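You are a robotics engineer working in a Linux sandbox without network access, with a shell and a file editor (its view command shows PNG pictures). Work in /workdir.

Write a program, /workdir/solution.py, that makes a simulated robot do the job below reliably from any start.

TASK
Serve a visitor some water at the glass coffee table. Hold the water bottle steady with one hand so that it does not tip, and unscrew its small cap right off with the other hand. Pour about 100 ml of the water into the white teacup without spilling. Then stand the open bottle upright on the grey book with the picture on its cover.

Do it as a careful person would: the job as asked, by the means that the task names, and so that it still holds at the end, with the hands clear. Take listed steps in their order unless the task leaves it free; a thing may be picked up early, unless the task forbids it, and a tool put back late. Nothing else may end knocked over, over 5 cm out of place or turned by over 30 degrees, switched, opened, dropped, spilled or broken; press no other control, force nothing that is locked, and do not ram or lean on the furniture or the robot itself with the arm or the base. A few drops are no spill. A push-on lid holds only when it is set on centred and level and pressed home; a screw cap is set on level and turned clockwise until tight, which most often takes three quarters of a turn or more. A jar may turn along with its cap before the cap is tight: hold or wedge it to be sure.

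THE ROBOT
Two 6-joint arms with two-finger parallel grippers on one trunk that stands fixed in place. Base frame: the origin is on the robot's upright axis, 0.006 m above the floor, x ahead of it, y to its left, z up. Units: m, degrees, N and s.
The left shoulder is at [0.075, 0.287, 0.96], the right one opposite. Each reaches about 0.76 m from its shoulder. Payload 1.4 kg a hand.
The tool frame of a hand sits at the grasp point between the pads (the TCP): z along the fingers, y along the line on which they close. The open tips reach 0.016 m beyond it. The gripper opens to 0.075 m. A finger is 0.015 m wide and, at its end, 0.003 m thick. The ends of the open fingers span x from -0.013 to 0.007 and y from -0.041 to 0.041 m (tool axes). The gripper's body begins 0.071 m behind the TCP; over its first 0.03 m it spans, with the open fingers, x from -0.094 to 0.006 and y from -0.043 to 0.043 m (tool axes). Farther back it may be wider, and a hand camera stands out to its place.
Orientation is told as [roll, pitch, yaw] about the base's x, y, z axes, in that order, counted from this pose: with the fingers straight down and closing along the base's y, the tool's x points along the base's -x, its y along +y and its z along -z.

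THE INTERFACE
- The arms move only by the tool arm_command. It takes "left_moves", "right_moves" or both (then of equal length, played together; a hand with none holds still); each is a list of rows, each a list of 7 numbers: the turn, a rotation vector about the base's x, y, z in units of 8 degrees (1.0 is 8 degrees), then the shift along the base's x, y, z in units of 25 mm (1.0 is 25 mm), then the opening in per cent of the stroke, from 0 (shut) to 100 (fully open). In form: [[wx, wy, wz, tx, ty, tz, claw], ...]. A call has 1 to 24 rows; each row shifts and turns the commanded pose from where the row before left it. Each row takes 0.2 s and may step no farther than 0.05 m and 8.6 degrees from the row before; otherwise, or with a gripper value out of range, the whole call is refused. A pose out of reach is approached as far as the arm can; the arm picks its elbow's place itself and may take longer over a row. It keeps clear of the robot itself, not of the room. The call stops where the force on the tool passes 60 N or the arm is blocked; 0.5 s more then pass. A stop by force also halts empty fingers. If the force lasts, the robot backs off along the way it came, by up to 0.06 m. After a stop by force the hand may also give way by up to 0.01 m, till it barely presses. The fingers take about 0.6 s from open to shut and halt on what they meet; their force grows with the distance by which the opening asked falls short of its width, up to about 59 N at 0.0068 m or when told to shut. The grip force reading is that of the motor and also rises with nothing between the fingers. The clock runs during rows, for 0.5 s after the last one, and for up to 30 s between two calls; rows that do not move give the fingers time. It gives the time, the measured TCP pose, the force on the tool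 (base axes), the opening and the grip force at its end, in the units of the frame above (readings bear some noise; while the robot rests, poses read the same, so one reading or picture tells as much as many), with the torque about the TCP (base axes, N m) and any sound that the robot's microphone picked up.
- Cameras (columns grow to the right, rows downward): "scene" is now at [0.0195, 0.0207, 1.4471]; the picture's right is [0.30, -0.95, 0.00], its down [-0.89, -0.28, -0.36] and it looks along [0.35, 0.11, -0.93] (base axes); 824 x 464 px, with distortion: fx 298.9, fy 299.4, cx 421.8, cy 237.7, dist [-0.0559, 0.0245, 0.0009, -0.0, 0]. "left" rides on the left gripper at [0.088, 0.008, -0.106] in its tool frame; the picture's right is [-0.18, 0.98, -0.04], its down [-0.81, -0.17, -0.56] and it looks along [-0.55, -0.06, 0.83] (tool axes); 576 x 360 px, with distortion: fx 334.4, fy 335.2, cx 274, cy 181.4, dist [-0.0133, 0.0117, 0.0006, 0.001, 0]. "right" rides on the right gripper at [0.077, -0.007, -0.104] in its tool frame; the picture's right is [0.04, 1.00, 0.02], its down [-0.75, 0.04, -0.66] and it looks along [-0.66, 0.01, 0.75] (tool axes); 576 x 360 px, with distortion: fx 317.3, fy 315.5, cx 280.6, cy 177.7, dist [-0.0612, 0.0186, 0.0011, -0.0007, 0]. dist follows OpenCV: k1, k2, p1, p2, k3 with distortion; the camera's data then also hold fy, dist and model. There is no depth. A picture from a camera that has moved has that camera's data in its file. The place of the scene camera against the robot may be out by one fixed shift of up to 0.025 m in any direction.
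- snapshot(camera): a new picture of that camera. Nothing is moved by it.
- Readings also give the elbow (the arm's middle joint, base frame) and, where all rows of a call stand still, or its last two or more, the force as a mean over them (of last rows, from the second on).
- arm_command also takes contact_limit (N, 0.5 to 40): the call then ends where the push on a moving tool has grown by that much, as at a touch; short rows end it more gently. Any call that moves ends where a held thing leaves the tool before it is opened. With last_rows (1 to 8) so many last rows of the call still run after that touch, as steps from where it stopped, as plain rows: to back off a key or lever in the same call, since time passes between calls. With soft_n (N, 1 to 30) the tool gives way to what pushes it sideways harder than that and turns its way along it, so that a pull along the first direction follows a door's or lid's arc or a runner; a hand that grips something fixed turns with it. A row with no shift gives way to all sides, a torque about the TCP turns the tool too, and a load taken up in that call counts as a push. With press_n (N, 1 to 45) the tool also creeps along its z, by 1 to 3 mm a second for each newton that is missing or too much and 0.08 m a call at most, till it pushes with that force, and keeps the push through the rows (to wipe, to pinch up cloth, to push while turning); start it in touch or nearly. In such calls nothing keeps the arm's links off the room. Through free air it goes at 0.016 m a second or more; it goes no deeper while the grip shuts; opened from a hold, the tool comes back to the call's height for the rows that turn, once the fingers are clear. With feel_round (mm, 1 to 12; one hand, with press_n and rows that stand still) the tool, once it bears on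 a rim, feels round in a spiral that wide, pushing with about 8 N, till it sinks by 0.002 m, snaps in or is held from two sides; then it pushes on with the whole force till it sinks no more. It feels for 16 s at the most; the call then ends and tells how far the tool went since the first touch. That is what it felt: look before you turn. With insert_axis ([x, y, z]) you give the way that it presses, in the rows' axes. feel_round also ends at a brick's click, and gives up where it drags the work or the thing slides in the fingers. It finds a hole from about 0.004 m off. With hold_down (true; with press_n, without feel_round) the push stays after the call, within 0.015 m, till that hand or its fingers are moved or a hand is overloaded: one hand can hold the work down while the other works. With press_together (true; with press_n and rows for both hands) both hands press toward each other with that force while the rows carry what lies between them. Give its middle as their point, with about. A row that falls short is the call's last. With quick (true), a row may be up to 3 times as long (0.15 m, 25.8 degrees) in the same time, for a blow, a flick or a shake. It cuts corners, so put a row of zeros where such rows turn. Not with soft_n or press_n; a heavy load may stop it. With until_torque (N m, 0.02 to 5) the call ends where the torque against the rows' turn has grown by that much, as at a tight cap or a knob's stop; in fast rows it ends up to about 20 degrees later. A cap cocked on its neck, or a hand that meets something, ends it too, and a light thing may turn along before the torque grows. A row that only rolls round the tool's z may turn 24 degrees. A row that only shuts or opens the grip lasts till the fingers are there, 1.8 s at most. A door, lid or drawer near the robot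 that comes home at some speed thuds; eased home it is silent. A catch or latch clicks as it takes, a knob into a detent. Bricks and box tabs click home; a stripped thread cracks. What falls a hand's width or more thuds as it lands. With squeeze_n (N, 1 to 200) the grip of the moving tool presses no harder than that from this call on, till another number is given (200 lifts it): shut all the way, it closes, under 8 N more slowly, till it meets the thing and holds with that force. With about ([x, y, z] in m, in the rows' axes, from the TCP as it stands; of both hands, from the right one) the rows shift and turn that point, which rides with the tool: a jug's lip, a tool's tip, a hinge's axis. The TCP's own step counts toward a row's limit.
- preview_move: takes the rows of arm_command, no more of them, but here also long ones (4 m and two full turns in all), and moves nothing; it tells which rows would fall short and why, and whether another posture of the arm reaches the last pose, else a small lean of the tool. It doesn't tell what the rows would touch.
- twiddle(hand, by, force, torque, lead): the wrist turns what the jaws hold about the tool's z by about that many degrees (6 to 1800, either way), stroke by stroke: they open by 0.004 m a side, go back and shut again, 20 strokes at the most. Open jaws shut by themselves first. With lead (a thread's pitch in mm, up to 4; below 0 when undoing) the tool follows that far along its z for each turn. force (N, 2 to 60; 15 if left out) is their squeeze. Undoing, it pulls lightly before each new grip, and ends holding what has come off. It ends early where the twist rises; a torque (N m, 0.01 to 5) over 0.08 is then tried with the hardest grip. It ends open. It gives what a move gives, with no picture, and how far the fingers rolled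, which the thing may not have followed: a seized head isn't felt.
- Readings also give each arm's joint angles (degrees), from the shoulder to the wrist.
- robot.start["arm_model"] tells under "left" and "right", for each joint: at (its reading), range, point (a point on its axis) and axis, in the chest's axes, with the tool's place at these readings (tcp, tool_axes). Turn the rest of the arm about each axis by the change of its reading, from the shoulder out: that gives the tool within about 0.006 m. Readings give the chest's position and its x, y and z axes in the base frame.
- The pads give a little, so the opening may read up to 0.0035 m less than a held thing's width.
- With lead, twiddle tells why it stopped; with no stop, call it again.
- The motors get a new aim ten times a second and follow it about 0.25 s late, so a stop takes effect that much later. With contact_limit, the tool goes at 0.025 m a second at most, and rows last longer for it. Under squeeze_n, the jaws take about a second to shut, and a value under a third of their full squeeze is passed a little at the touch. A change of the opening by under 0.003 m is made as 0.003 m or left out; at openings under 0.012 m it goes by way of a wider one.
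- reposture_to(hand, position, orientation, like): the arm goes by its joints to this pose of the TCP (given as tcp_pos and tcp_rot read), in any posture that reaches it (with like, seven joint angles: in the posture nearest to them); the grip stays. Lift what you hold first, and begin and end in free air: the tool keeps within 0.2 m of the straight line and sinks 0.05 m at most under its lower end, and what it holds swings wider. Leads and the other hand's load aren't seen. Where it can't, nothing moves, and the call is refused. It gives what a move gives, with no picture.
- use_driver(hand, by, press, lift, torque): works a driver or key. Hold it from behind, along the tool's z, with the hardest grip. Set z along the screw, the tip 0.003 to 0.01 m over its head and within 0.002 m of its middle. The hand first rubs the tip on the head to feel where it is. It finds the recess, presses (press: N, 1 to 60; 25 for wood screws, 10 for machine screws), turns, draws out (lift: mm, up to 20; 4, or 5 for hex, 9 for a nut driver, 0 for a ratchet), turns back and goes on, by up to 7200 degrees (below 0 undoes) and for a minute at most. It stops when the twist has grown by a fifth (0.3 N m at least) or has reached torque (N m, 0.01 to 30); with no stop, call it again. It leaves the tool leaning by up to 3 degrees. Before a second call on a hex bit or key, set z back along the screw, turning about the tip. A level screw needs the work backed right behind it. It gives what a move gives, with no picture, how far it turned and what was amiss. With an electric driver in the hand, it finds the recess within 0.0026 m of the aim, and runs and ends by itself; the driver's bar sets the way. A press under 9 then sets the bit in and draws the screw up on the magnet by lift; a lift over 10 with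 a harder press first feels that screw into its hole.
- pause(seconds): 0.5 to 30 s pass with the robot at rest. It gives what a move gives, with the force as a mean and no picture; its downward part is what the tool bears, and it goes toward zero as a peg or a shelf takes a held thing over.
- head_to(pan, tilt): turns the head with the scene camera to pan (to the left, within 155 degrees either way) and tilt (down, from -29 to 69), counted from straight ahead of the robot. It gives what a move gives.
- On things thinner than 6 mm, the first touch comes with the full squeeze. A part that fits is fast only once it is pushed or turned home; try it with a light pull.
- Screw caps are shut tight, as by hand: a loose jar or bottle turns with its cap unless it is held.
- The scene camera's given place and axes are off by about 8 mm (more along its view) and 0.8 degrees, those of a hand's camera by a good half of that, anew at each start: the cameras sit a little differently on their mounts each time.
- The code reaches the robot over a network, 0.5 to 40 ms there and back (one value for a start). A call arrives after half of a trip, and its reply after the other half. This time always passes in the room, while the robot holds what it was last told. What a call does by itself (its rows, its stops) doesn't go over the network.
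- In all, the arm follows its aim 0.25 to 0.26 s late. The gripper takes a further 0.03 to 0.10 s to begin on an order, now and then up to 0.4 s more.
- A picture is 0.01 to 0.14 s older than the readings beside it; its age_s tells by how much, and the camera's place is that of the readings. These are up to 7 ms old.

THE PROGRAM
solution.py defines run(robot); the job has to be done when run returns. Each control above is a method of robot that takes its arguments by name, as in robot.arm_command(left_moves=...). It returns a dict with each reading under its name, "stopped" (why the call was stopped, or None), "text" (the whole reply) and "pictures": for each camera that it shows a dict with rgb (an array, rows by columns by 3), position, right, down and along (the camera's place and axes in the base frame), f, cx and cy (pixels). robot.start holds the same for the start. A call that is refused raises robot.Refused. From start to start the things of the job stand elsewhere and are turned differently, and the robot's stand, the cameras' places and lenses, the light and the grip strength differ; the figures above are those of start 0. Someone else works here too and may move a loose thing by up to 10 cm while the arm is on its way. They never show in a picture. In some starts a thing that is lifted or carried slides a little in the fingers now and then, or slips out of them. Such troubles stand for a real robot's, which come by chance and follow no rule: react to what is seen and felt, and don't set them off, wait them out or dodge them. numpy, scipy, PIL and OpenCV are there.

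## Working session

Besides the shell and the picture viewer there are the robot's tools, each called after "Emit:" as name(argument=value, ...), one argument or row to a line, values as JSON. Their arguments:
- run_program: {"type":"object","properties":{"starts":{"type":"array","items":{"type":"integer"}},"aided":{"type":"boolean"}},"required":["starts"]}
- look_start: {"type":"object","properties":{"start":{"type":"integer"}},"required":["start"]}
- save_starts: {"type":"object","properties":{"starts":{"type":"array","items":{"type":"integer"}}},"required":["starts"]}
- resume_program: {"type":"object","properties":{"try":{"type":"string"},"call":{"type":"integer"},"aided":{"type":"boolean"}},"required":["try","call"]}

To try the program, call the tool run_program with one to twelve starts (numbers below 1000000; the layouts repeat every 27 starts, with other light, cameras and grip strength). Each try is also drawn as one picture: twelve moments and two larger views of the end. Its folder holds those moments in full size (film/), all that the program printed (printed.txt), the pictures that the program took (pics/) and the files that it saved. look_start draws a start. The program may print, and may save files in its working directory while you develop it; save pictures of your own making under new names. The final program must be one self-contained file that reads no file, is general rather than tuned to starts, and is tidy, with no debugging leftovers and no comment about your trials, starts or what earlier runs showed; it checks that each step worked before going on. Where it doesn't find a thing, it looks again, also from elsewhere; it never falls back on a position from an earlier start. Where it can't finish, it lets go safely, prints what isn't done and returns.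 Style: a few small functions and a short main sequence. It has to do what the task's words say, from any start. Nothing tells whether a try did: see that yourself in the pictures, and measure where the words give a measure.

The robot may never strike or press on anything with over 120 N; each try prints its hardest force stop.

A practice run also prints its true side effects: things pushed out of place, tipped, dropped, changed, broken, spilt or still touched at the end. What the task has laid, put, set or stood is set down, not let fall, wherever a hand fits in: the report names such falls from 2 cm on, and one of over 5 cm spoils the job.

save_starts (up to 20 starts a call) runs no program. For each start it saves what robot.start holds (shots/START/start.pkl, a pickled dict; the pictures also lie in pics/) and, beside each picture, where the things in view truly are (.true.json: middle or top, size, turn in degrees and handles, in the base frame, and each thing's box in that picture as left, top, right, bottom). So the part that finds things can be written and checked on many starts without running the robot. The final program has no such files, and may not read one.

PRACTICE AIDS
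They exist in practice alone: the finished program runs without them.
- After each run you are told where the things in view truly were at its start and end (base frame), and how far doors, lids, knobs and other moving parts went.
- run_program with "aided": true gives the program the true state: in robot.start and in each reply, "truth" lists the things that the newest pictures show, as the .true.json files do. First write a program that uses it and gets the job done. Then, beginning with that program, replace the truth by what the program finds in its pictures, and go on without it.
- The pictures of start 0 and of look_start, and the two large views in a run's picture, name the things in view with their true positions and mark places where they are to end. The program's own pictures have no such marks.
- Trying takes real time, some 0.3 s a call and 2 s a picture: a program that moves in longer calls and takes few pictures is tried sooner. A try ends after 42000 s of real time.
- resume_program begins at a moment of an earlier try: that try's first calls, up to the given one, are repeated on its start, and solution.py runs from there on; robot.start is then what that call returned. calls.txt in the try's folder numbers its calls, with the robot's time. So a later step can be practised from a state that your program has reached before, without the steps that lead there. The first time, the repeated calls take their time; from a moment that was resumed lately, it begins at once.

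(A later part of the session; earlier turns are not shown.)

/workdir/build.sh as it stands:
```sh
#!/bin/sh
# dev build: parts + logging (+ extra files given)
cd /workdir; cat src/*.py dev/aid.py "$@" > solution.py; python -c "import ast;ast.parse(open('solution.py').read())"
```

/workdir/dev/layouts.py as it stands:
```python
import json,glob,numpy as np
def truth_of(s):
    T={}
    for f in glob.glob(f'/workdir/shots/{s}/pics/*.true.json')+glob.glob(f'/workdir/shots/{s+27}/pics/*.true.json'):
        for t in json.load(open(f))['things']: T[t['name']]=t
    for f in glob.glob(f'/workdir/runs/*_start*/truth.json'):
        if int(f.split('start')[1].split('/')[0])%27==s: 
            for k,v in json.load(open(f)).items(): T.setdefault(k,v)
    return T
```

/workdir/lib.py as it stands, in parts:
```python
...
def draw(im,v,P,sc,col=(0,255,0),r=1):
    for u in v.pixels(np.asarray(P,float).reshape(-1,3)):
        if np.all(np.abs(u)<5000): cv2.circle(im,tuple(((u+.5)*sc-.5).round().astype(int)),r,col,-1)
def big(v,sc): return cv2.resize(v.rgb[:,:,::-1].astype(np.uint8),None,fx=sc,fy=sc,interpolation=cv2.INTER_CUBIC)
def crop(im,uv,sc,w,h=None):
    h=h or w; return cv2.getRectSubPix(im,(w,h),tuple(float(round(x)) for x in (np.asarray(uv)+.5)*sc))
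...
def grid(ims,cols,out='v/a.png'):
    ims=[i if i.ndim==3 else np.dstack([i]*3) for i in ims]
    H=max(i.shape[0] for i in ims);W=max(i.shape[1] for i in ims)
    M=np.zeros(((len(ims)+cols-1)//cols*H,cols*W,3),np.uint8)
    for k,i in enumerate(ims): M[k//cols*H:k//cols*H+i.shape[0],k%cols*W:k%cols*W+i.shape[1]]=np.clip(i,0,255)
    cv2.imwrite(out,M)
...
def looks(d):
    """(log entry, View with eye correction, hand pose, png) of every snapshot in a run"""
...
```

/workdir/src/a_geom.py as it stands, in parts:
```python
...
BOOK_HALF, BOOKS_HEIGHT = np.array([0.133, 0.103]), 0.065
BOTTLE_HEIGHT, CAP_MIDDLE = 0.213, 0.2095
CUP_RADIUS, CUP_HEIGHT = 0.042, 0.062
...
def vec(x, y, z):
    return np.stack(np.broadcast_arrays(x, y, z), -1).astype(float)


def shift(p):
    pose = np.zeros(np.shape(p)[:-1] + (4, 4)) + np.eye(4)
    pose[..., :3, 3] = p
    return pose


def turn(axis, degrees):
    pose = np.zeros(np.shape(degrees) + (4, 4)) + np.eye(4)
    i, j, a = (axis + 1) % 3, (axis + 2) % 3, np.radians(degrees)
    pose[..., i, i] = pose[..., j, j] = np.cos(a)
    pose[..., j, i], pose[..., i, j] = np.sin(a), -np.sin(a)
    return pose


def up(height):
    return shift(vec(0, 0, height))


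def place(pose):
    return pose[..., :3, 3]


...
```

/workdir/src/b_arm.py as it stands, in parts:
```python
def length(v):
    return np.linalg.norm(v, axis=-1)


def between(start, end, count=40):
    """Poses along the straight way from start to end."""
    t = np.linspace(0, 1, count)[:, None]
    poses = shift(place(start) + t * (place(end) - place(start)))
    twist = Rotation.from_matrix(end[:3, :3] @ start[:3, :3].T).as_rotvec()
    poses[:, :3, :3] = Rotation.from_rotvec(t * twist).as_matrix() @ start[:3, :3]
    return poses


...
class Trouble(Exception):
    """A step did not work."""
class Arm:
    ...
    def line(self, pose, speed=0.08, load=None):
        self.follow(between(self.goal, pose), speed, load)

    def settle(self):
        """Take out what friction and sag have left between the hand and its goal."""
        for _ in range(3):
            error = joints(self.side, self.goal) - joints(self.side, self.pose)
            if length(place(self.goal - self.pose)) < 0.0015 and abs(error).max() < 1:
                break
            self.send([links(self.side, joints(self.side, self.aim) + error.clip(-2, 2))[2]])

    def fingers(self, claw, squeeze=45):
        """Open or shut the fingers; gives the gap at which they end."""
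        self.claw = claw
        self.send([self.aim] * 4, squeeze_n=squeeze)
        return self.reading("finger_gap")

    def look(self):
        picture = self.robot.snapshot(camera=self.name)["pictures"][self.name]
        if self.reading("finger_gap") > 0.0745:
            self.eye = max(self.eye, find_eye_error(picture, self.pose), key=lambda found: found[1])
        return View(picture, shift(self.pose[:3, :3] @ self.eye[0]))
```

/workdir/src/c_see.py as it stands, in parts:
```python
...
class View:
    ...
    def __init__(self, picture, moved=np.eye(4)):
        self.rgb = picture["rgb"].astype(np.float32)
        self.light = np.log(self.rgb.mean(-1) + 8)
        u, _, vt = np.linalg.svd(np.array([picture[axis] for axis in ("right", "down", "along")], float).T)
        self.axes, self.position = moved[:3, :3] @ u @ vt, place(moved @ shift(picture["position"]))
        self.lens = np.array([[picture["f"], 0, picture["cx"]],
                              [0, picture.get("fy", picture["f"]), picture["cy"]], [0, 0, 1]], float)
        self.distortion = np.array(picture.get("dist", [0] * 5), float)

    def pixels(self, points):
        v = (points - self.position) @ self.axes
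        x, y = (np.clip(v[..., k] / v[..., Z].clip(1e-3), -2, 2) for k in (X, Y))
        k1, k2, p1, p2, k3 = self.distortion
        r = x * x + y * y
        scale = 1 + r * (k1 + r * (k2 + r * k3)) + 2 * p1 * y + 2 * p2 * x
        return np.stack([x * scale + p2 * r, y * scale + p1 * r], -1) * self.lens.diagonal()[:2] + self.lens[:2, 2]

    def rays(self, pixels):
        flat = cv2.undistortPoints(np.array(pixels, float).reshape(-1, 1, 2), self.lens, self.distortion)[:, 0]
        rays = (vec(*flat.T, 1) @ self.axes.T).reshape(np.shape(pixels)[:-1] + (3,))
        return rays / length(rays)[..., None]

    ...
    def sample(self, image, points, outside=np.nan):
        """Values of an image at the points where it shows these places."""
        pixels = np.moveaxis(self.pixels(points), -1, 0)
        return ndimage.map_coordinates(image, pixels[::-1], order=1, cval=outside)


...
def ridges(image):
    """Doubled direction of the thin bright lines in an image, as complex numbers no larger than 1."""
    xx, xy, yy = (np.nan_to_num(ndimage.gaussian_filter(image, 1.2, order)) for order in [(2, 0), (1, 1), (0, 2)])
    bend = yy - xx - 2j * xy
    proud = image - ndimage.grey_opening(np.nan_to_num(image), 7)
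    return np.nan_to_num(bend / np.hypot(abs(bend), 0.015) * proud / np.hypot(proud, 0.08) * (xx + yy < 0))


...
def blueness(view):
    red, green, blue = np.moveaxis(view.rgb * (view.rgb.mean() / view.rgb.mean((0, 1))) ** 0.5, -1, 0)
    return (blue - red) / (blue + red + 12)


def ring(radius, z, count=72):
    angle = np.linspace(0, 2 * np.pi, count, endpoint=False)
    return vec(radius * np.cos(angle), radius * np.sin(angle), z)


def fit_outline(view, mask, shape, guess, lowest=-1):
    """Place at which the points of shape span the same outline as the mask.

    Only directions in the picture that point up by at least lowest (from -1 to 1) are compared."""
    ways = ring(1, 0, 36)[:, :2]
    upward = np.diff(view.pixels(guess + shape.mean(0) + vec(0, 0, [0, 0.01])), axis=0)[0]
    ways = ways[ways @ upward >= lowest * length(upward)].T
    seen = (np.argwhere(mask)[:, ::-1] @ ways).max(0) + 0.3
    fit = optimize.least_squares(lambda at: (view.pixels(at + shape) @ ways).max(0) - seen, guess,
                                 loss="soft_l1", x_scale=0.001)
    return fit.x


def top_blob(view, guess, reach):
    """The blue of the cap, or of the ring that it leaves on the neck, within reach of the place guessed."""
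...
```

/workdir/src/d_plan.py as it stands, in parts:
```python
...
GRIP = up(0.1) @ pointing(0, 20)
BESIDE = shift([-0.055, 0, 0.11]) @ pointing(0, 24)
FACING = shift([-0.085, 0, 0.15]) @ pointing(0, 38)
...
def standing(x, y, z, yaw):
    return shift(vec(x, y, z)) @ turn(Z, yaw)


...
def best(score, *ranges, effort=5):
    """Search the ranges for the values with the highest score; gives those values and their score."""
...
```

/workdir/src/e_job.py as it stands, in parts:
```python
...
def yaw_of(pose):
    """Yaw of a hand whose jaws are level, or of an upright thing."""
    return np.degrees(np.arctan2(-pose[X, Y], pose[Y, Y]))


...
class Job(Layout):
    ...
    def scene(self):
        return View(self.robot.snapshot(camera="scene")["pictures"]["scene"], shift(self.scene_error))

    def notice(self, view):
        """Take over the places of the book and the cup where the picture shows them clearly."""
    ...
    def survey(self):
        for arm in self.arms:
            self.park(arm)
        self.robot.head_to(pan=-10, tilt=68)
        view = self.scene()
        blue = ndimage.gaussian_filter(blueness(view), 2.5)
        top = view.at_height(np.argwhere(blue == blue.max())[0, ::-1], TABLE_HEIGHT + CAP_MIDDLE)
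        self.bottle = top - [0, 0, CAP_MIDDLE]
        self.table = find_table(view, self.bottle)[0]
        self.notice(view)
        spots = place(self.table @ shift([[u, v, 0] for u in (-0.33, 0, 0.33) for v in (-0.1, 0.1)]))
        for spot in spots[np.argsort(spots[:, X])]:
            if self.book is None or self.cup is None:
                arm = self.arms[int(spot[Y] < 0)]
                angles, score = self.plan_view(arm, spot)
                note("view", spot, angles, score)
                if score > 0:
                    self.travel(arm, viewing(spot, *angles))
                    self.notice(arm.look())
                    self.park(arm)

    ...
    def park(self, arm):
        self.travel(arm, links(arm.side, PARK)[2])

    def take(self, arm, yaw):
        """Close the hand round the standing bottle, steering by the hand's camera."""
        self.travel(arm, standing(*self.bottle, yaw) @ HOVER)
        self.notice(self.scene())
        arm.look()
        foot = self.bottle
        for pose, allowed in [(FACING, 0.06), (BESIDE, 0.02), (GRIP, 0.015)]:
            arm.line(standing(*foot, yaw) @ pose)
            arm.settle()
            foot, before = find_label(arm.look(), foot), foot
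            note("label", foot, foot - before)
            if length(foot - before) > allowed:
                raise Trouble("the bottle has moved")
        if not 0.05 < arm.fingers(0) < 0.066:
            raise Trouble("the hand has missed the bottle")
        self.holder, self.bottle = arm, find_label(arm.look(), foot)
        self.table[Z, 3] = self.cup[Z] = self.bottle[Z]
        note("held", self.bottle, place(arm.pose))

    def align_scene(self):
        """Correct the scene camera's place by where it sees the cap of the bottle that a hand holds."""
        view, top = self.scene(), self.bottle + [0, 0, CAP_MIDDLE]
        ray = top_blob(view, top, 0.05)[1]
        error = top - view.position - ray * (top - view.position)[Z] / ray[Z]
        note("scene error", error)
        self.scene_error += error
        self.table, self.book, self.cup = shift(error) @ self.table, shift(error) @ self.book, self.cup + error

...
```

View /workdir/v/a.png

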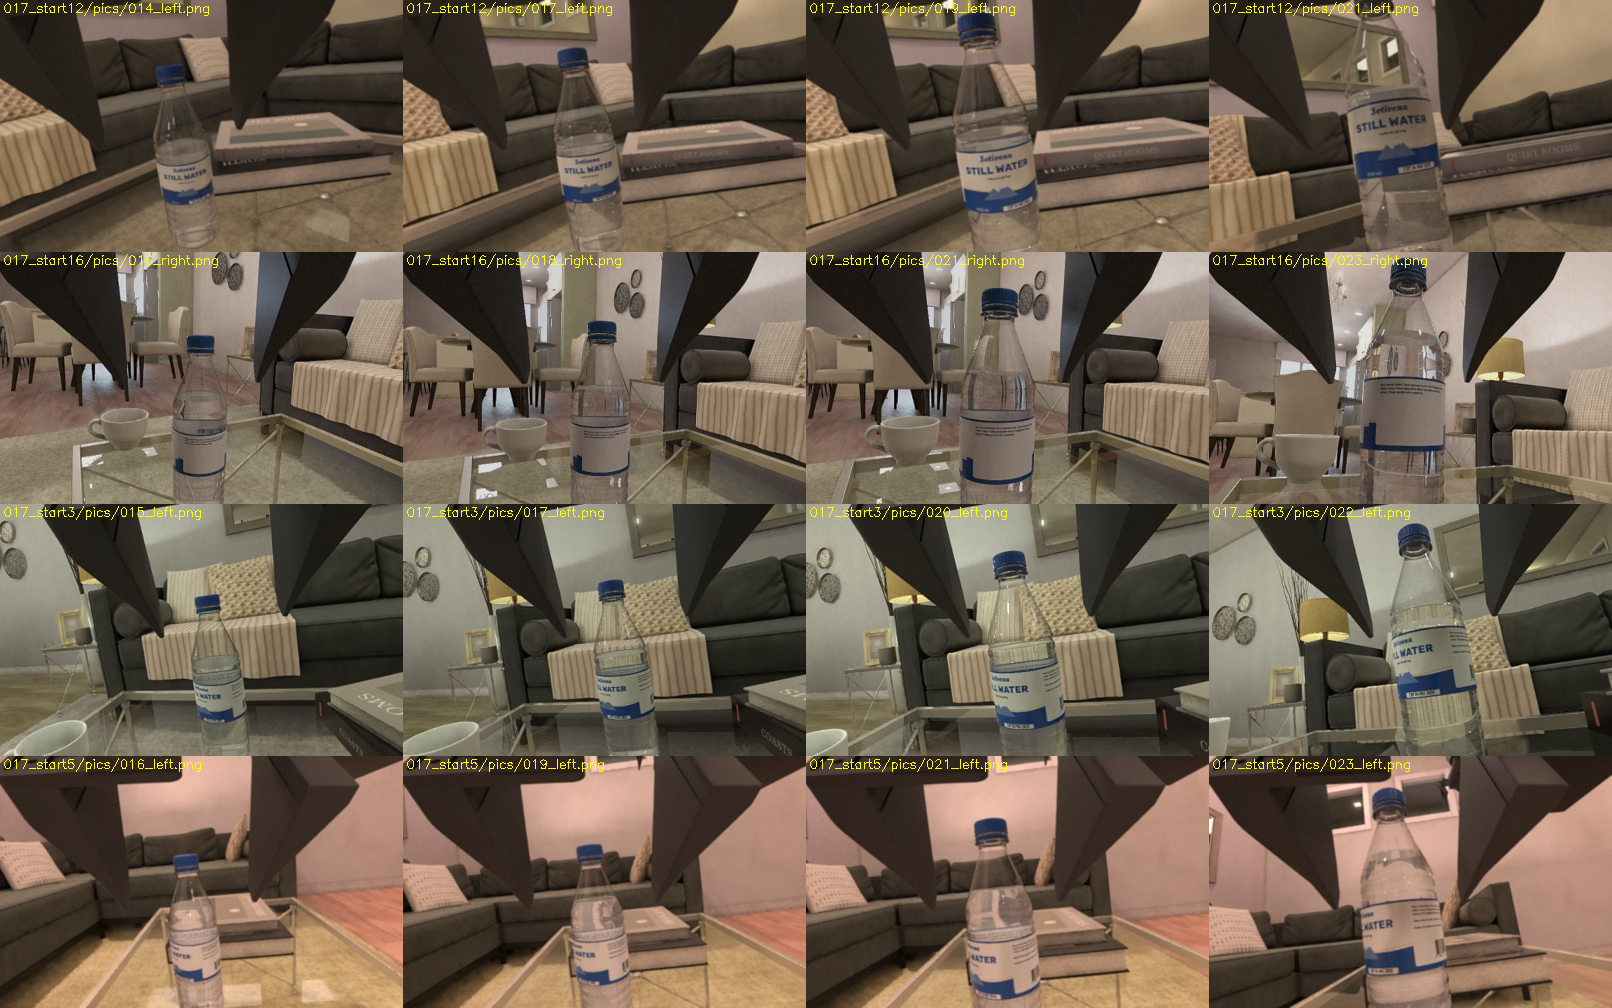

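```bash
cd /workdir && cat > t5.py <<'EOF'
exec(open('lib.py').read())
D=[]
ways=ring(1,0,36)[:,:2].T
for d in sorted(glob.glob('runs/017_*')):
    for e in [e for e in looks(d) if 'look' in e['stack']][1:]:
        v=e['view']; t=e['T']['water bottle']; foot=np.array([*t['centre'][:2],t['foot_top_z'][0]])
        b=ndimage.gaussian_filter(blueness(v),0.7); mask=b>0.1
        rows,columns=np.nonzero(mask); rays=v.rays(np.c_[columns,rows]); toward=(foot-v.position)*[1,1,0]
        hits=v.position+rays*(length(toward)-0.02)/length(rays[:,:2])[:,None]-foot
        ok=(abs(hits[:,Z]-0.09)<0.07)&(length(hits[:,:2])<0.07)
        lab=np.c_[columns,rows][ok]
        try:
            m=top_blob(v,foot+[0,0,0.21],0.05)[0]; cap=np.argwhere(m)[:,::-1]
            if cap[:,1].max()>357: cap=None
        except Trouble: cap=None
        if cap is not None: D.append((e,v,foot,lab,cap))
print(len(D))
capshape=np.r_[ring(0.015,0.216),ring(0.016,0.2145),ring(0.016,0.203)]
def pose(p): return shift(p[:3])@up(0.1)@turn(X,p[3])@turn(Y,p[4])@up(-0.1)
def res1(g,p,d):
    e,v,foot,lab,cap=d; P=pose(p); loc=place(np.linalg.inv(P)@shift(v.position))*[1,1,0]
    sh=np.r_[ring(g[0],g[1],360),ring(g[0],g[2],360)]; c=sh@loc/length(loc)/g[0]
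    sh=sh[c>g[0]/length(loc)+0.1]
    r1=(v.pixels(place(P@shift(sh)))@ways).max(0)-(lab@ways).max(0)
    upw=np.diff(v.pixels(foot+vec(0,0,[0.2,0.21])),axis=0)[0]; w=ways[:,upw@ways>-0.1*length(upw)]
    r2=(v.pixels(place(P@shift(capshape)))@w).max(0)-(cap@w).max(0)-0.3
    return np.r_[r1,r2]
def res(x): return np.concatenate([res1(x[:3],x[3+5*k:8+5*k],d) for k,d in enumerate(D)])
x0=np.r_[0.0305,0.06,0.113,np.concatenate([[*d[2],0,0] for d in D])]
f=optimize.least_squares(res,x0,loss='soft_l1',x_scale=np.r_[[.001]*3,[.001,.001,.001,1,1]*len(D)],diff_step=None,max_nfev=40)
print(f.x[:3],np.sqrt((f.fun**2).mean()))
ims=[]
for k,d in enumerate(D):
    p=f.x[3+5*k:8+5*k]; e,v=d[:2]; yaw=yaw_of(e['pose']); R=turn(Z,-yaw)[:3,:3]
    print(e['png'],(R@(p[:3]+[0,0,0]-d[2])*1000).round(1),(R@[*p[3:],0]).round(1)[:2],res1(f.x[:3],p,d).std().round(2))
    im=big(v,2); P=pose(p)
    for z in f.x[1:3]: draw(im,v,place(P@shift(ring(f.x[0],z))),2)
    draw(im,v,place(P@shift(ring(0.016,0.216))),2); draw(im,v,place(P@shift(ring(0.028,0))),2)
    ims.append(crop(im,[v.pixels(place(P@up(0.1)))[0],180],2,400,720)[::-1,::-1])
grid(ims[1::2],4)
EOF
python t5.py
```

```text
15
[0.0242 0.0536 0.0887] 8.095662492960221
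runs/017_start12/pics/014_left.png [ 9.5 -9.2 23.4] [-0.4  6. ] 2.5
runs/017_start12/pics/017_left.png [-4.1 -9.8 28.6] [ 0.2 12.4] 2.37
runs/017_start12/pics/019_left.png [-24.9  -8.6  34.9] [ 1.7 24. ] 2.93
runs/017_start16/pics/016_right.png [-1.5 -3.3 -1.2] [-0.5 23. ] 5.19
runs/017_start16/pics/018_right.png [-30.6  -2.5  13.2] [-1.  34.9] 2.31
runs/017_start16/pics/021_right.png [-104.1   -5.5   41.5] [-6.6 61.2] 20.55
runs/017_start16/pics/023_right.png [-60.5  -7.7   4.3] [-2.2 32.4] 12.92
runs/017_start3/pics/015_left.png [-27.8   0.9   7.2] [ 2.3 38.6] 2.37
runs/017_start3/pics/017_left.png [-44.9   1.3  13. ] [ 1.9 39.6] 2.23
runs/017_start3/pics/020_left.png [-36.2   2.9  14.9] [ 2.  35.5] 3.3
runs/017_start3/pics/022_left.png [-37.6   0.8   1.7] [ 3.2 25.1] 2.45
runs/017_start5/pics/016_left.png [-3.1 -4.1 -2. ] [-2.6 -7.1] 5.72
runs/017_start5/pics/019_left.png [ 3.4 -3.4 -0.2] [-2.2  6.9] 6.02
runs/017_start5/pics/021_left.png [-7.7 -1.2  5.2] [-1.2 16.7] 8.45
runs/017_start5/pics/023_left.png [-30.5   2.8   6.8] [-1.5 20. ] 10.84
```

View /workdir/v/a.png

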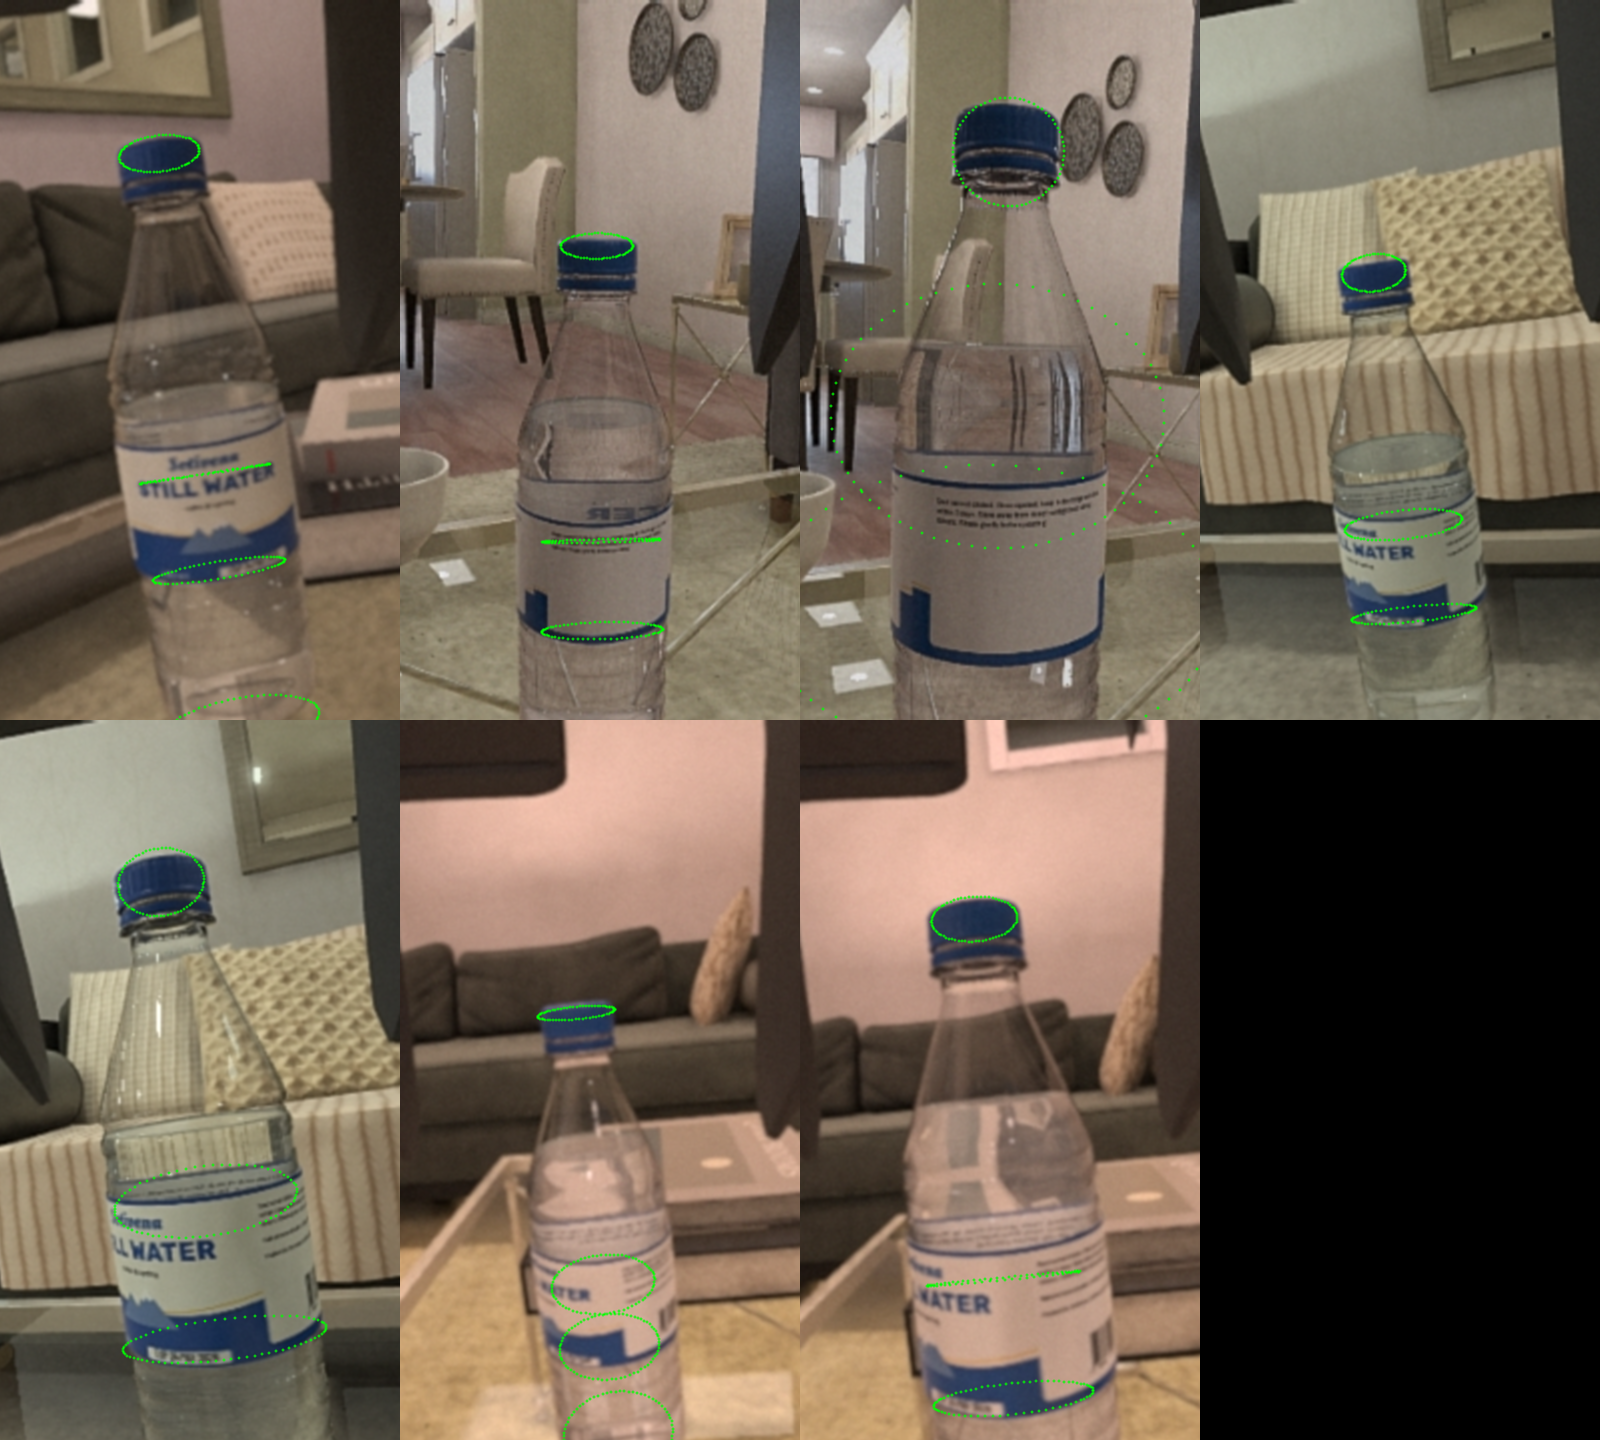

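```bash
cd /workdir && python - <<'EOF'
s=open('src/c_see.py').read()
a=s.index('def fit_outline')
s=s[:a]+'''def outline(view, pose, shape, lowest=-1):
    """Points on the outline of a convex shape and the ways out of it there, as far as these rise by at least lowest."""
    ray = shape.mean(0) - place(np.linalg.inv(pose) @ shift(view.position))
    across = unit(np.cross(ray, [0, 0, 1]))
    ways = ring(1, 0, 60)[:, :2]
    ways = ways[ways[:, Y] >= lowest] @ [across, np.cross(across, unit(ray))]
    return shape[(shape @ ways.T).argmax(0)], ways


def astride(points, ways):
    """Pairs of points that lie on either side of an edge, some close to it and some farther off."""
    return points + np.multiply.outer([-1, 1], ways * np.resize([0.0005, 0.001, 0.002], len(points))[:, None])


def locate(view, image, pairs, guess, reach, tilt=0):
    """Pose near guess at which the image falls from the first point of each pair to the second, and the fit."""
    def pose(x, y, z, roll, pitch):
        middle = pairs.mean((0, 1))
        return guess @ shift(middle + vec(x, y, z)) @ turn(X, roll) @ turn(Y, pitch) @ shift(-middle)

    def fit(*values):
        poses = pose(*values)
        high, low = view.sample(image, pairs @ poses[..., :3, :3].swapaxes(2, 3) + place(poses)[:, None]).swapaxes(0, 1)
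        return np.nan_to_num((high - low) / np.hypot(high - low, 0.3)).mean(-1)

    values, score = best(fit, *[(-reach, reach)] * 3, *[(-tilt, tilt)] * 2)
    return pose(*values), score


def cap_pairs(view, pose, lowest):
    shape = np.concatenate([ring(r, z) for r, z in [(0.015, 0.0065), (0.0158, 0.005), (0.016, 0), (0.0159, -0.006)]])
    return astride(*outline(view, pose, shape, lowest))


def label_pairs(view, pose, R=0.03, Z0=0.06, Z1=0.11):
    eye = place(np.linalg.inv(pose) @ shift(view.position)) * [1, 1, 0]
    side = ring(R, 0, 120)
    side = side[side @ eye > R * (R + 0.15 * length(eye))]
    stripe = side + [0, 0, Z1]
    ends, ways = outline(view, pose, ring(R, Z0 + 0.0015, 120))
    return np.concatenate([astride(side + [0, 0, Z0], vec(0, 0, -1)), astride(ends[[0, 30] * 6], ways[[0, 30] * 6]),
                           [stripe, stripe + vec(0, 0, np.resize([0.002, -0.002], len(side)))]], 1)


def top_blob(view, guess, reach):
    """The blue of the cap, or of the ring that it leaves on the neck, within reach of the place guessed."""
    blue = blueness(view)
    labels, count = ndimage.label(ndimage.gaussian_filter(blue, 0.8) > 0.2)
    blobs = []
    for label in np.argsort(-ndimage.sum(blue ** 2, labels, range(1, count + 1)))[:8] + 1:
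        ray = view.rays(ndimage.center_of_mass(labels == label)[::-1])
        if length(np.cross(guess - view.position, ray)) < reach:
            blobs.append((labels == label, ray))
    if not blobs:
        raise Trouble("the top of the bottle is not in sight")
    return blobs[0]
'''
s=s.replace("        self.light = np.log(self.rgb.mean(-1) + 8)\n","        self.light = np.log(self.rgb.mean(-1) + 8)\n        self.ink = np.log(self.rgb[..., 2] + 8) - 1.25 * np.log(self.rgb[..., 0] + 8)  # high where it is dark blue\n")
s=s.replace("    proud = image - ndimage.grey_opening(np.nan_to_num(image), 7)\n    return np.nan_to_num(bend / np.hypot(abs(bend), 0.015) * proud / np.hypot(proud, 0.08) * (xx + yy < 0))","    proud = np.nan_to_num(image - ndimage.grey_opening(np.nan_to_num(image), 7))\n    return bend / np.hypot(abs(bend), 0.015) * proud / np.hypot(proud, 0.08) * (xx + yy < 0)")
open('src/c_see.py','w').write(s)
s=open('src/b_arm.py').read()
s=s.replace("def between(","def unit(v):\n    return v / length(v)[..., None]\n\n\ndef between(")
open('src/b_arm.py','w').write(s)
EOF
cat > t5.py <<'EOF'
exec(open('lib.py').read())
ims=[];G=[]
for d in sorted(glob.glob('runs/017_*')):
    for e in [e for e in looks(d) if 'look' in e['stack']][1:]:
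        v=e['view']; t=e['T']['water bottle']; foot=np.array([*t['centre'][:2],t['foot_top_z'][0]]); P=standing(*foot,yaw_of(e['pose']))
        C,cf=locate(v,v.ink,cap_pairs(v,P@up(CAP_MIDDLE),-0.1),P@up(CAP_MIDDLE),0.03)
        t0=time.time(); Lp,lf=locate(v,v.ink,label_pairs(v,P),P,0.03,6); t0=time.time()-t0
        # dims: keep true range, free lateral/vertical/roll and dims
        def pose(x): return P@shift([0,x[0]/1e3,x[1]/1e3])@up(0.1)@turn(X,x[2])@turn(Y,x[6])@up(-0.1)
        def pairs(x): return np.concatenate([label_pairs(v,P,*x[3:6]/1e3),cap_pairs(v,P@up(CAP_MIDDLE),-0.1)+[0,0,CAP_MIDDLE]],1)
        def f(x):
            h,l=v.sample(v.ink,place(pose(x)@shift(pairs(x)))); return -np.nan_to_num((h-l)/np.hypot(h-l,0.3)).mean()
        def back(Q,z):
            p=place(np.linalg.inv(P)@Q@up(z)); c=place(np.linalg.inv(P)@shift(v.position)); return (c+(p-c)*(-c[0])/(p[0]-c[0]))*1e3
        c,a,b=back(C,0),back(Lp,0.06),back(Lp,0.11); dz=c[2]-209.5
        x=optimize.minimize(f,[b[1],dz,-np.degrees((c[1]-b[1])/100),30,a[2]-dz,b[2]-dz,0],method='Nelder-Mead',options=dict(initial_simplex=np.array([b[1],dz,-np.degrees((c[1]-b[1])/100),30,a[2]-dz,b[2]-dz,0])+np.eye(8,7),maxfev=900))
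        I=np.linalg.inv(P)
        print(e['png'][9:],'cap',((place(I@C)-[0,0,CAP_MIDDLE])*1e3).round(0),round(cf,2),'lab',((place(I@Lp@up(0.1))-[0,0,.1])*1e3).round(0),Rotation.from_matrix((I@Lp)[:3,:3]).as_rotvec(degrees=True)[:2].round(1),round(lf,2),x.x.round(1),round(-x.fun,2),round(t0,2))
        im=big(v,2); Q=pose(x.x); draw(im,v,place(Q@shift(pairs(x.x)[0])),2)
        ims.append(crop(im,[v.pixels(place(P@up(0.1)))[0],180],2,400,720)[::-1,::-1])
grid(ims[2::4],4)
EOF
python t5.py
```

```text
start12/pics/014_left.png cap [ 4. -8. 22.] 0.76 lab [ 20. -11.  16.] [-0.2  1.2] 0.55 [ -9.8  22.8  -0.8  29.5  63.7 110.4   0.1] 0.62 0.17
start12/pics/017_left.png cap [ 16. -10.  27.] 0.88 lab [27. -9. 18.] [ 0.5 -0.9] 0.61 [ -9.4  23.    0.1  29.6  65.3 109.    1.2] 0.69 0.13
start12/pics/019_left.png cap [  6. -10.  23.] 0.89 lab [  1. -12.  21.] [-0.7 -4.7] 0.72 [-11.5  18.8  -0.7  30.7  62.9 111.3  -1.9] 0.79 0.14
start12/pics/021_left.png cap [-24.  -7.  -6.] 0.25 lab [ -7. -13.  23.] [ 2.6 -5.4] 0.69 [-10.7  10.    1.   30.7  73.6 124.5  -5. ] 0.6 0.13
start16/pics/016_right.png cap [25. -3. -8.] 0.93 lab [ 16.   0. -15.] [2.2 5.7] 0.72 [-1.6 -5.3  1.  29.6 60.  98.5 11.6] 0.56 0.14
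start16/pics/018_right.png cap [26. -2. -4.] 0.93 lab [11. -1. -9.] [0.8 4.6] 0.81 [ -1.8  -6.2   0.6  28.5  62.3 109.4   5.3] 0.85 0.13
start16/pics/021_right.png cap [20. -1. -1.] 0.94 lab [13.  1. -6.] [0.4 2.8] 0.86 [  0.6  -3.9   0.9  28.8  62.8 109.5   5.4] 0.89 0.14
start16/pics/023_right.png cap [13. -4.  1.] 0.9 lab [ 7. -2. -1.] [3.6 1.1] 0.87 [ -0.4  -7.7   2.3  26.5  67.2 117.    0.2] 0.88 0.13
start3/pics/015_left.png cap [ 23.  -5. -13.] 0.91 lab [ -1.  -1. -14.] [2.1 5.3] 0.58 [ -1.2 -11.3   2.1  28.8  56.9 105.1   8.7] 0.68 0.15
start3/pics/017_left.png cap [26. -6. -8.] 0.88 lab [  4.   0. -13.] [2.5 5.8] 0.69 [ -0.3 -11.2   2.1  29.9  60.8 110.1   4.1] 0.74 0.13
start3/pics/020_left.png cap [18. -2. -5.] 0.91 lab [  6.   2. -10.] [2.2 5.3] 0.78 [  1.7  -7.9   1.8  30.4  61.5 110.2   4.1] 0.81 0.13
start3/pics/022_left.png cap [18. -7.  1.] 0.89 lab [ 4. -0. -4.] [ 0.6 -0.3] 0.81 [ -2.1 -10.5   1.8  31.5  66.3 114.7   1.5] 0.87 0.13
start5/pics/016_left.png cap [ 4.  2. -2.] 0.72 lab [ 18.  -9. -10.] [-4.6  2.4] 0.43 [ -8.8  -1.1  -5.6  26.9  61.1 106.6   5.5] 0.54 0.14
start5/pics/019_left.png cap [26.  1.  2.] 0.88 lab [ 17. -10.  -5.] [-5.7 -0.4] 0.5 [ -9.6  -0.2  -5.7  25.1  59.7 106.3   5.3] 0.62 0.15
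start5/pics/021_left.png cap [19.  1.  1.] 0.92 lab [ 4. -3. -5.] [-1.5  2.9] 0.64 [ -3.1  -2.5  -2.4  30.2  60.7 108.8   3.4] 0.72 0.14
start5/pics/023_left.png cap [10.  6.  5.] 0.87 lab [-5.  4.  1.] [-3.6 -5.5] 0.65 [  1.4  -1.4  -2.5  32.8  60.4 110.2   0.5] 0.79 0.16
```

View /workdir/v/a.png

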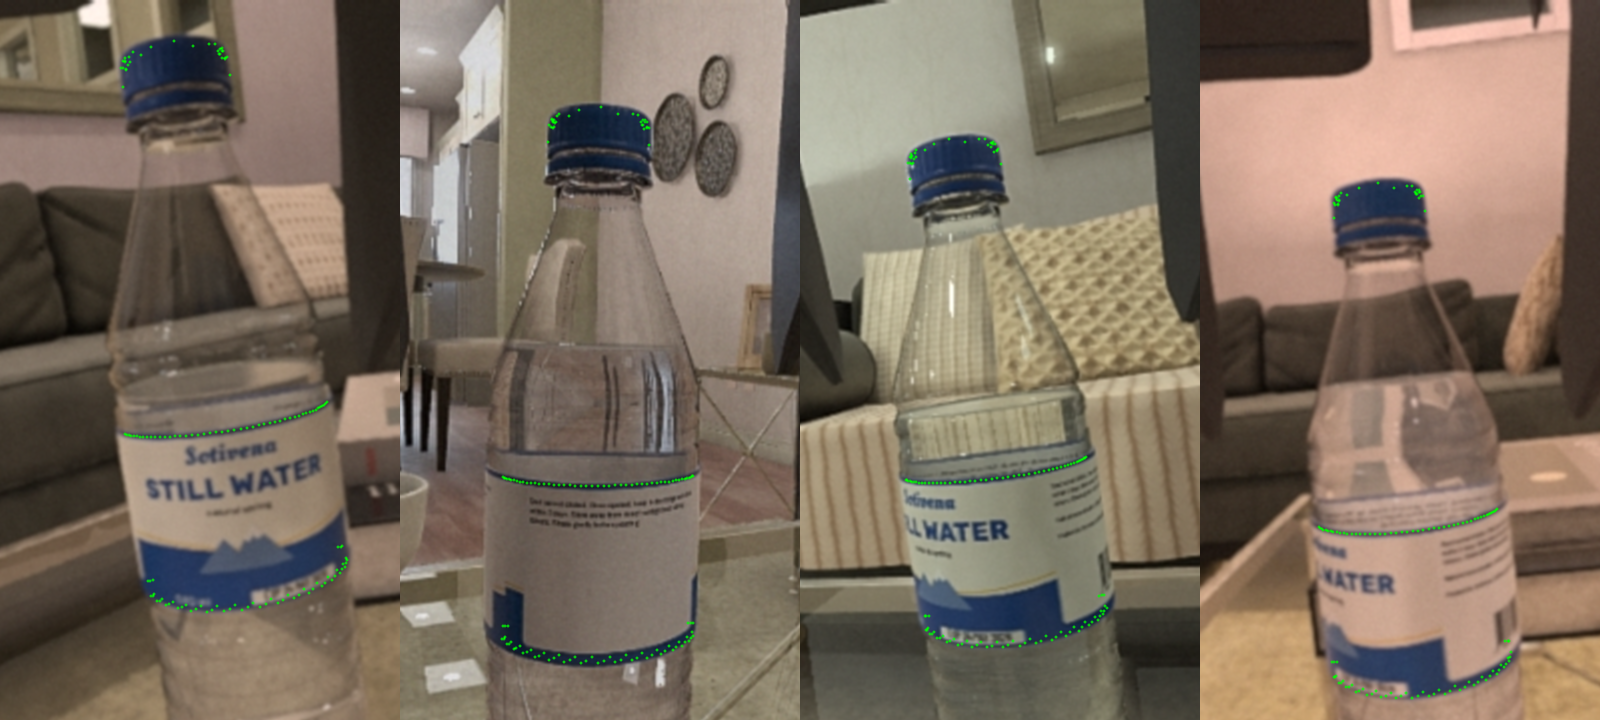

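```bash
cd /workdir && python - <<'EOF'
s=open('src/c_see.py').read()
s=s.replace("np.log(self.rgb[..., 2] + 8) - 1.25 * np.log(self.rgb[..., 0] + 8)","(self.rgb[..., 2] - 1.2 * self.rgb[..., 0]) / self.rgb.mean()")
s=s.replace('''    return shape[(shape @ ways.T).argmax(0)], ways
''','''    return shape[((shape - eye) @ ways.T / ((shape - eye) @ ray)[:, None]).argmax(0)], ways
''').replace('''    ray = shape.mean(0) - place(np.linalg.inv(pose) @ shift(view.position))
''','''    eye = place(np.linalg.inv(pose) @ shift(view.position))
    ray = shape.mean(0) - eye
''').replace("np.hypot(high - low, 0.3)","np.hypot(high - low, 0.5)")
open('src/c_see.py','w').write(s)
EOF
cat > t5.py <<'EOF'
exec(open('lib.py').read())
ims=[];G=[]
for d in sorted(glob.glob('runs/017_*')):
    for e in [e for e in looks(d) if 'look' in e['stack']][2:]:
        v=e['view']; t=e['T']['water bottle']; foot=np.array([*t['centre'][:2],t['foot_top_z'][0]]); P=standing(*foot,yaw_of(e['pose']))
        C,cf=locate(v,v.ink,cap_pairs(v,P@up(CAP_MIDDLE),-0.1),P@up(CAP_MIDDLE),0.03)
        if cf<0.5: continue
        lp=label_pairs(v,P); cp=cap_pairs(v,P@up(CAP_MIDDLE),-0.1)+[0,0,CAP_MIDDLE]
        def pose(x): return P@shift(vec(0,x[0]/1e3,x[1]/1e3))@up(0.12)@turn(X,x[2])@turn(Y,x[3])@up(-0.12)
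        def pairs(x):
            R,a,b=[np.asarray(k).reshape(-1,1,1) for k in x[4:]]
            p=lp*vec(R/30,R/30,1)+vec(0,0,np.where(lp[...,2]<0.09,a-60,b-110)/1e3)
            return np.concatenate([p,np.broadcast_to(cp,(len(p),)+cp.shape)],2)
        def f(*x):
            Q=pose(x); h,l=v.sample(v.ink,pairs(x)@Q[...,:3,:3].swapaxes(2,3)+place(Q)[:,None]).swapaxes(0,1); return np.nan_to_num((h-l)/np.hypot(h-l,0.5)).mean(-1)
        p=place(np.linalg.inv(P)@C); c=place(np.linalg.inv(P)@shift(v.position)); c=(c+(p-c)*(-c[0])/(p[0]-c[0]))*1e3; dz=c[2]-209.5
        x,sc=best(f,(c[1]-8,c[1]+8),(dz-3,dz+3),(-5,5),(-7,7),(28,33),(57,66),(106,115),effort=12)
        I=np.linalg.inv(P); G.append(x)
        print(e['png'][9:],'cap',((place(I@C)-[0,0,CAP_MIDDLE])*1e3).round(0),round(cf,2),x.round(1),round(sc,2))
print(np.median(G,0),np.mean(G,0))
EOF
python t5.py
```

```text
start12/pics/017_left.png cap [  8. -10.  25.] 0.75 [-10.4  22.6  -0.6  -1.9  30.8  62.2 110.9] 0.6
start12/pics/019_left.png cap [  1. -10.  21.] 0.76 [-11.2  18.6  -0.8  -3.1  31.7  63.2 112.1] 0.68
start16/pics/018_right.png cap [17. -3. -4.] 0.73 [ -1.   -6.    1.4   4.1  29.9  63.3 110.6] 0.64
start16/pics/021_right.png cap [16. -1. -2.] 0.76 [  1.   -4.5   1.5   3.9  30.   64.4 111.2] 0.7
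start16/pics/023_right.png cap [ 9. -4. -1.] 0.73 [ -0.8  -5.8   2.3   1.6  31.4  65.6 113.3] 0.69
start3/pics/017_left.png cap [16. -5. -9.] 0.72 [ -2.  -11.    1.4   4.8  31.1  61.4 110.2] 0.57
start3/pics/020_left.png cap [14. -2. -6.] 0.76 [  0.5  -8.1   1.5   4.6  31.3  62.6 110.6] 0.64
start3/pics/022_left.png cap [12. -6. -3.] 0.75 [ -2.5  -9.    1.8   2.6  32.   64.3 112.3] 0.73
start5/pics/019_left.png cap [16.  1.  1.] 0.75 [ -2.2  -0.7  -2.    4.9  28.5  59.9 107.8] 0.54
start5/pics/021_left.png cap [ 9.  1. -1.] 0.83 [ -3.7  -1.2  -3.6   5.   28.9  59.1 107. ] 0.64
start5/pics/023_left.png cap [6. 6. 3.] 0.74 [  2.5  -0.7  -2.6   0.6  32.4  59.7 109.4] 0.7
[ -2.0237  -4.4711   1.3605   3.9007  31.0806  62.6029 110.5825] [ -2.7085  -0.5131   0.0289   2.4542  30.7288  62.3273 110.4736]
```

```bash
cd /workdir && python - <<'EOF'
s=open('src/c_see.py').read()
a=s.index('def cap_pairs')
s=s[:a]+'''def find_top(view, guess, reach):
    """Rough place of the blue cap, or of the blue ring that it leaves on the neck, within reach of the place guessed."""
    blue = blueness(view)
    labels, count = ndimage.label(ndimage.gaussian_filter(blue, 0.8) > 0.2)
    for label in np.argsort(-ndimage.sum(blue ** 2, labels, range(1, count + 1)))[:8] + 1:
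        rays = view.rays(np.argwhere(labels == label)[:, ::-1])
        ray = unit(rays.mean(0))
        if length(np.cross(guess - view.position, ray)) < reach:
            return view.position + ray * 0.032 / (np.ptp(rays @ unit(np.cross(ray, [0, 0, 1]))) + 0.004)
    raise Trouble("the top of the bottle is not in sight")


def find_cap(view, guess):
    """Middle of the cap, seen from nearby."""
    guess = shift(find_top(view, guess, 0.05))
    shape = np.concatenate([ring(r, z) for r, z in [(0.0145, 0.0065), (0.0155, 0.005), (0.0157, 0), (0.0157, -0.006)]])
    pose, fit = locate(view, view.ink, astride(*outline(view, guess, shape, -0.1)), guess, 0.015)
    note("cap fit", fit, place(pose), place(pose - guess))
    if fit < 0.45:
        raise Trouble("the cap is not in sight")
    return place(pose)


def find_label(view, guess, reach):
    """Pose of the bottle, from the thin stripe and the band round its label, seen from the side."""
    eye = place(np.linalg.inv(guess) @ shift(view.position)) * [1, 1, 0]
    side = ring(LABEL_RADIUS, 0, 120)
    side = side[side @ eye > LABEL_RADIUS * (LABEL_RADIUS + 0.15 * length(eye))]
    band, stripe = side + [0, 0, 0.0625], side + [0, 0, 0.111]
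    ends, ways = outline(view, guess, ring(LABEL_RADIUS, 0.064))
    pairs = np.concatenate([astride(band, vec(0, 0, -1)), astride(ends[[0, 30] * 9], ways[[0, 30] * 9]),
                            [stripe, stripe + vec(0, 0, np.resize([0.002, -0.002], len(side)))]], 1)
    pose, fit = locate(view, view.ink, pairs, guess, reach, 7)
    note("label fit", fit, place(np.linalg.inv(guess) @ pose @ up(0.1)) - [0, 0, 0.1], Rotation.from_matrix(guess[:3, :3].T @ pose[:3, :3]).as_rotvec(degrees=True).round(1))
    if fit < 0.35:
        raise Trouble("the bottle is not where it was")
    return pose
'''
open('src/c_see.py','w').write(s)
s=open('src/a_geom.py').read()
s=s.replace("BOTTLE_HEIGHT, CAP_MIDDLE = 0.213, 0.2095","BOTTLE_HEIGHT, CAP_MIDDLE, LABEL_RADIUS = 0.213, 0.2095, 0.0308")
open('src/a_geom.py','w').write(s)
s=open('src/e_job.py').read()
a=s.index("        self.notice(self.scene())\n        arm.look()"); b=s.index("    def align_scene")
s=s[:a]+'''        top = self.bottle + [0, 0, CAP_MIDDLE]
        moved = find_top(arm.look(), top, 0.15) - top
        note("hover", moved)
        self.bottle = self.bottle + moved
        if length(moved) > 0.05:
            raise Trouble("the bottle has moved")
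        for pose, reach in [(FACING, 0.03), (BESIDE, 0.02), (GRIP, 0.012)]:
            arm.line(standing(*self.bottle, yaw) @ pose)
            arm.settle()
            self.bottle = place(up(-0.1) @ find_label(arm.look(), standing(*self.bottle, yaw), reach) @ up(0.1))
        if not 0.05 < arm.fingers(0) < 0.066:
            raise Trouble("the hand has missed the bottle")
        self.holder = arm
        self.bottle = place(up(-0.1) @ find_label(arm.look(), standing(*self.bottle, yaw), reach) @ up(0.1))
        self.table[Z, 3] = self.cup[Z] = self.bottle[Z]
        note("held", self.bottle, place(arm.pose))

'''+s[b:]
s=s.replace("ray = top_blob(view, top, 0.05)[1]","ray = find_top(view, top, 0.05) - view.position")
s=s.replace("""                    self.park(arm)

    def travel""","""                    self.park(arm)
        if self.book is None or self.cup is None:
            raise Trouble("the cup or the book is not in sight")

    def travel""")
open('src/e_job.py','w').write(s)
EOF
cat > t5.py <<'EOF'
exec(open('lib.py').read())
def note(*a): print('   ',*[np.round(x,4) if not isinstance(x,str) else x for x in a])
for d in sorted(glob.glob('runs/017_*')):
    for e in [e for e in looks(d) if 'look' in e['stack']]:
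        v=e['view']; t=e['T']['water bottle']; foot=np.array([*t['centre'][:2],t['foot_top_z'][0]]); P=standing(*foot,yaw_of(e['pose']))
        try:
            if e['pose'][2,3]-foot[2]>0.22: print(e['png'],(find_top(v,foot+[0,0,.21],0.15)-foot-[0,0,.2095])@P[:3,:3], (find_cap(v,foot+[0,0,.21])-foot-[0,0,.2095])@P[:3,:3])
            elif e['pose'][2,3]-foot[2]<0.16: find_label(v,P,0.03); find_label(v,P@shift([0,0.08,0]),0.03)
        except Trouble: pass
EOF
python t5.py; ./build.sh
```

```text
    cap fit 0.6989 [0.5528 0.0452 0.6422] [ 0.0031 -0.0035  0.0022]
runs/017_start12/pics/012_left.png [ 0.0049 -0.008   0.0145] [ 0.0095 -0.0088  0.0167]
    label fit 0.6504 [-0.0054 -0.0114  0.0217] [-0.5 -5.7  0. ]
    label fit 0.2011 [-0.0246  0.0222 -0.0108] [-6.8  4.8 -0.3]
    label fit 0.6455 [-0.0082 -0.0096  0.021 ] [ 0.6 -4.8 -0. ]
    label fit 0.3867 [-0.0176 -0.0269  0.0316] [ 2.1 -4.2 -0.1]
    cap fit 0.8072 [ 0.4907 -0.042   0.6087] [-0.0022 -0.0046  0.0049]
runs/017_start16/pics/014_right.png [ 0.0144  0.0017 -0.0098] [ 0.0093  0.0016 -0.0048]
    label fit 0.6654 [ 0.0056  0.0018 -0.0051] [0.6 2.4 0. ]
    label fit 0.1324 [-0.0066 -0.0259  0.0019] [-0.5  5.1 -0. ]
    label fit 0.6682 [ 0.001 -0.    -0.003] [2.4 1.4 0. ]
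    label fit 0.1621 [-0.0038 -0.007  -0.0186] [3.4 0.9 0. ]
    cap fit 0.8619 [0.5958 0.1944 0.6193] [-0.0037 -0.0014  0.0044]
runs/017_start3/pics/013_left.png [ 0.0044 -0.001  -0.0127] [ 0.0005 -0.0009 -0.0082]
    label fit 0.5666 [-0.006   0.0009 -0.0062] [1.1 2.3 0. ]
    label fit 0.2199 [ 0.0017 -0.0302  0.0188] [0.7 2.  0. ]
    label fit 0.7197 [-0.0018 -0.0018 -0.0062] [ 1.4 -0.4 -0. ]
    label fit 0.2169 [-0.0242 -0.0135  0.004 ] [-5.5  5.7 -0.3]
    cap fit 0.6555 [ 0.4525 -0.0287  0.6146] [-0.0001  0.0074  0.006 ]
runs/017_start5/pics/014_left.png [ 0.009  -0.0037 -0.0099] [ 0.0016 -0.0036 -0.0039]
    label fit 0.5504 [ 0.0012 -0.003  -0.0045] [-1.8  2.5 -0. ]
    label fit 0.2325 [-0.0155  0.0132  0.0268] [-7.   3.5 -0.2]
    label fit 0.6638 [-0.0073  0.0015 -0.0025] [-1.9 -0.5  0. ]
    label fit 0.3261 [-0.0265 -0.0166  0.0196] [-2.9  2.3 -0.1]
```

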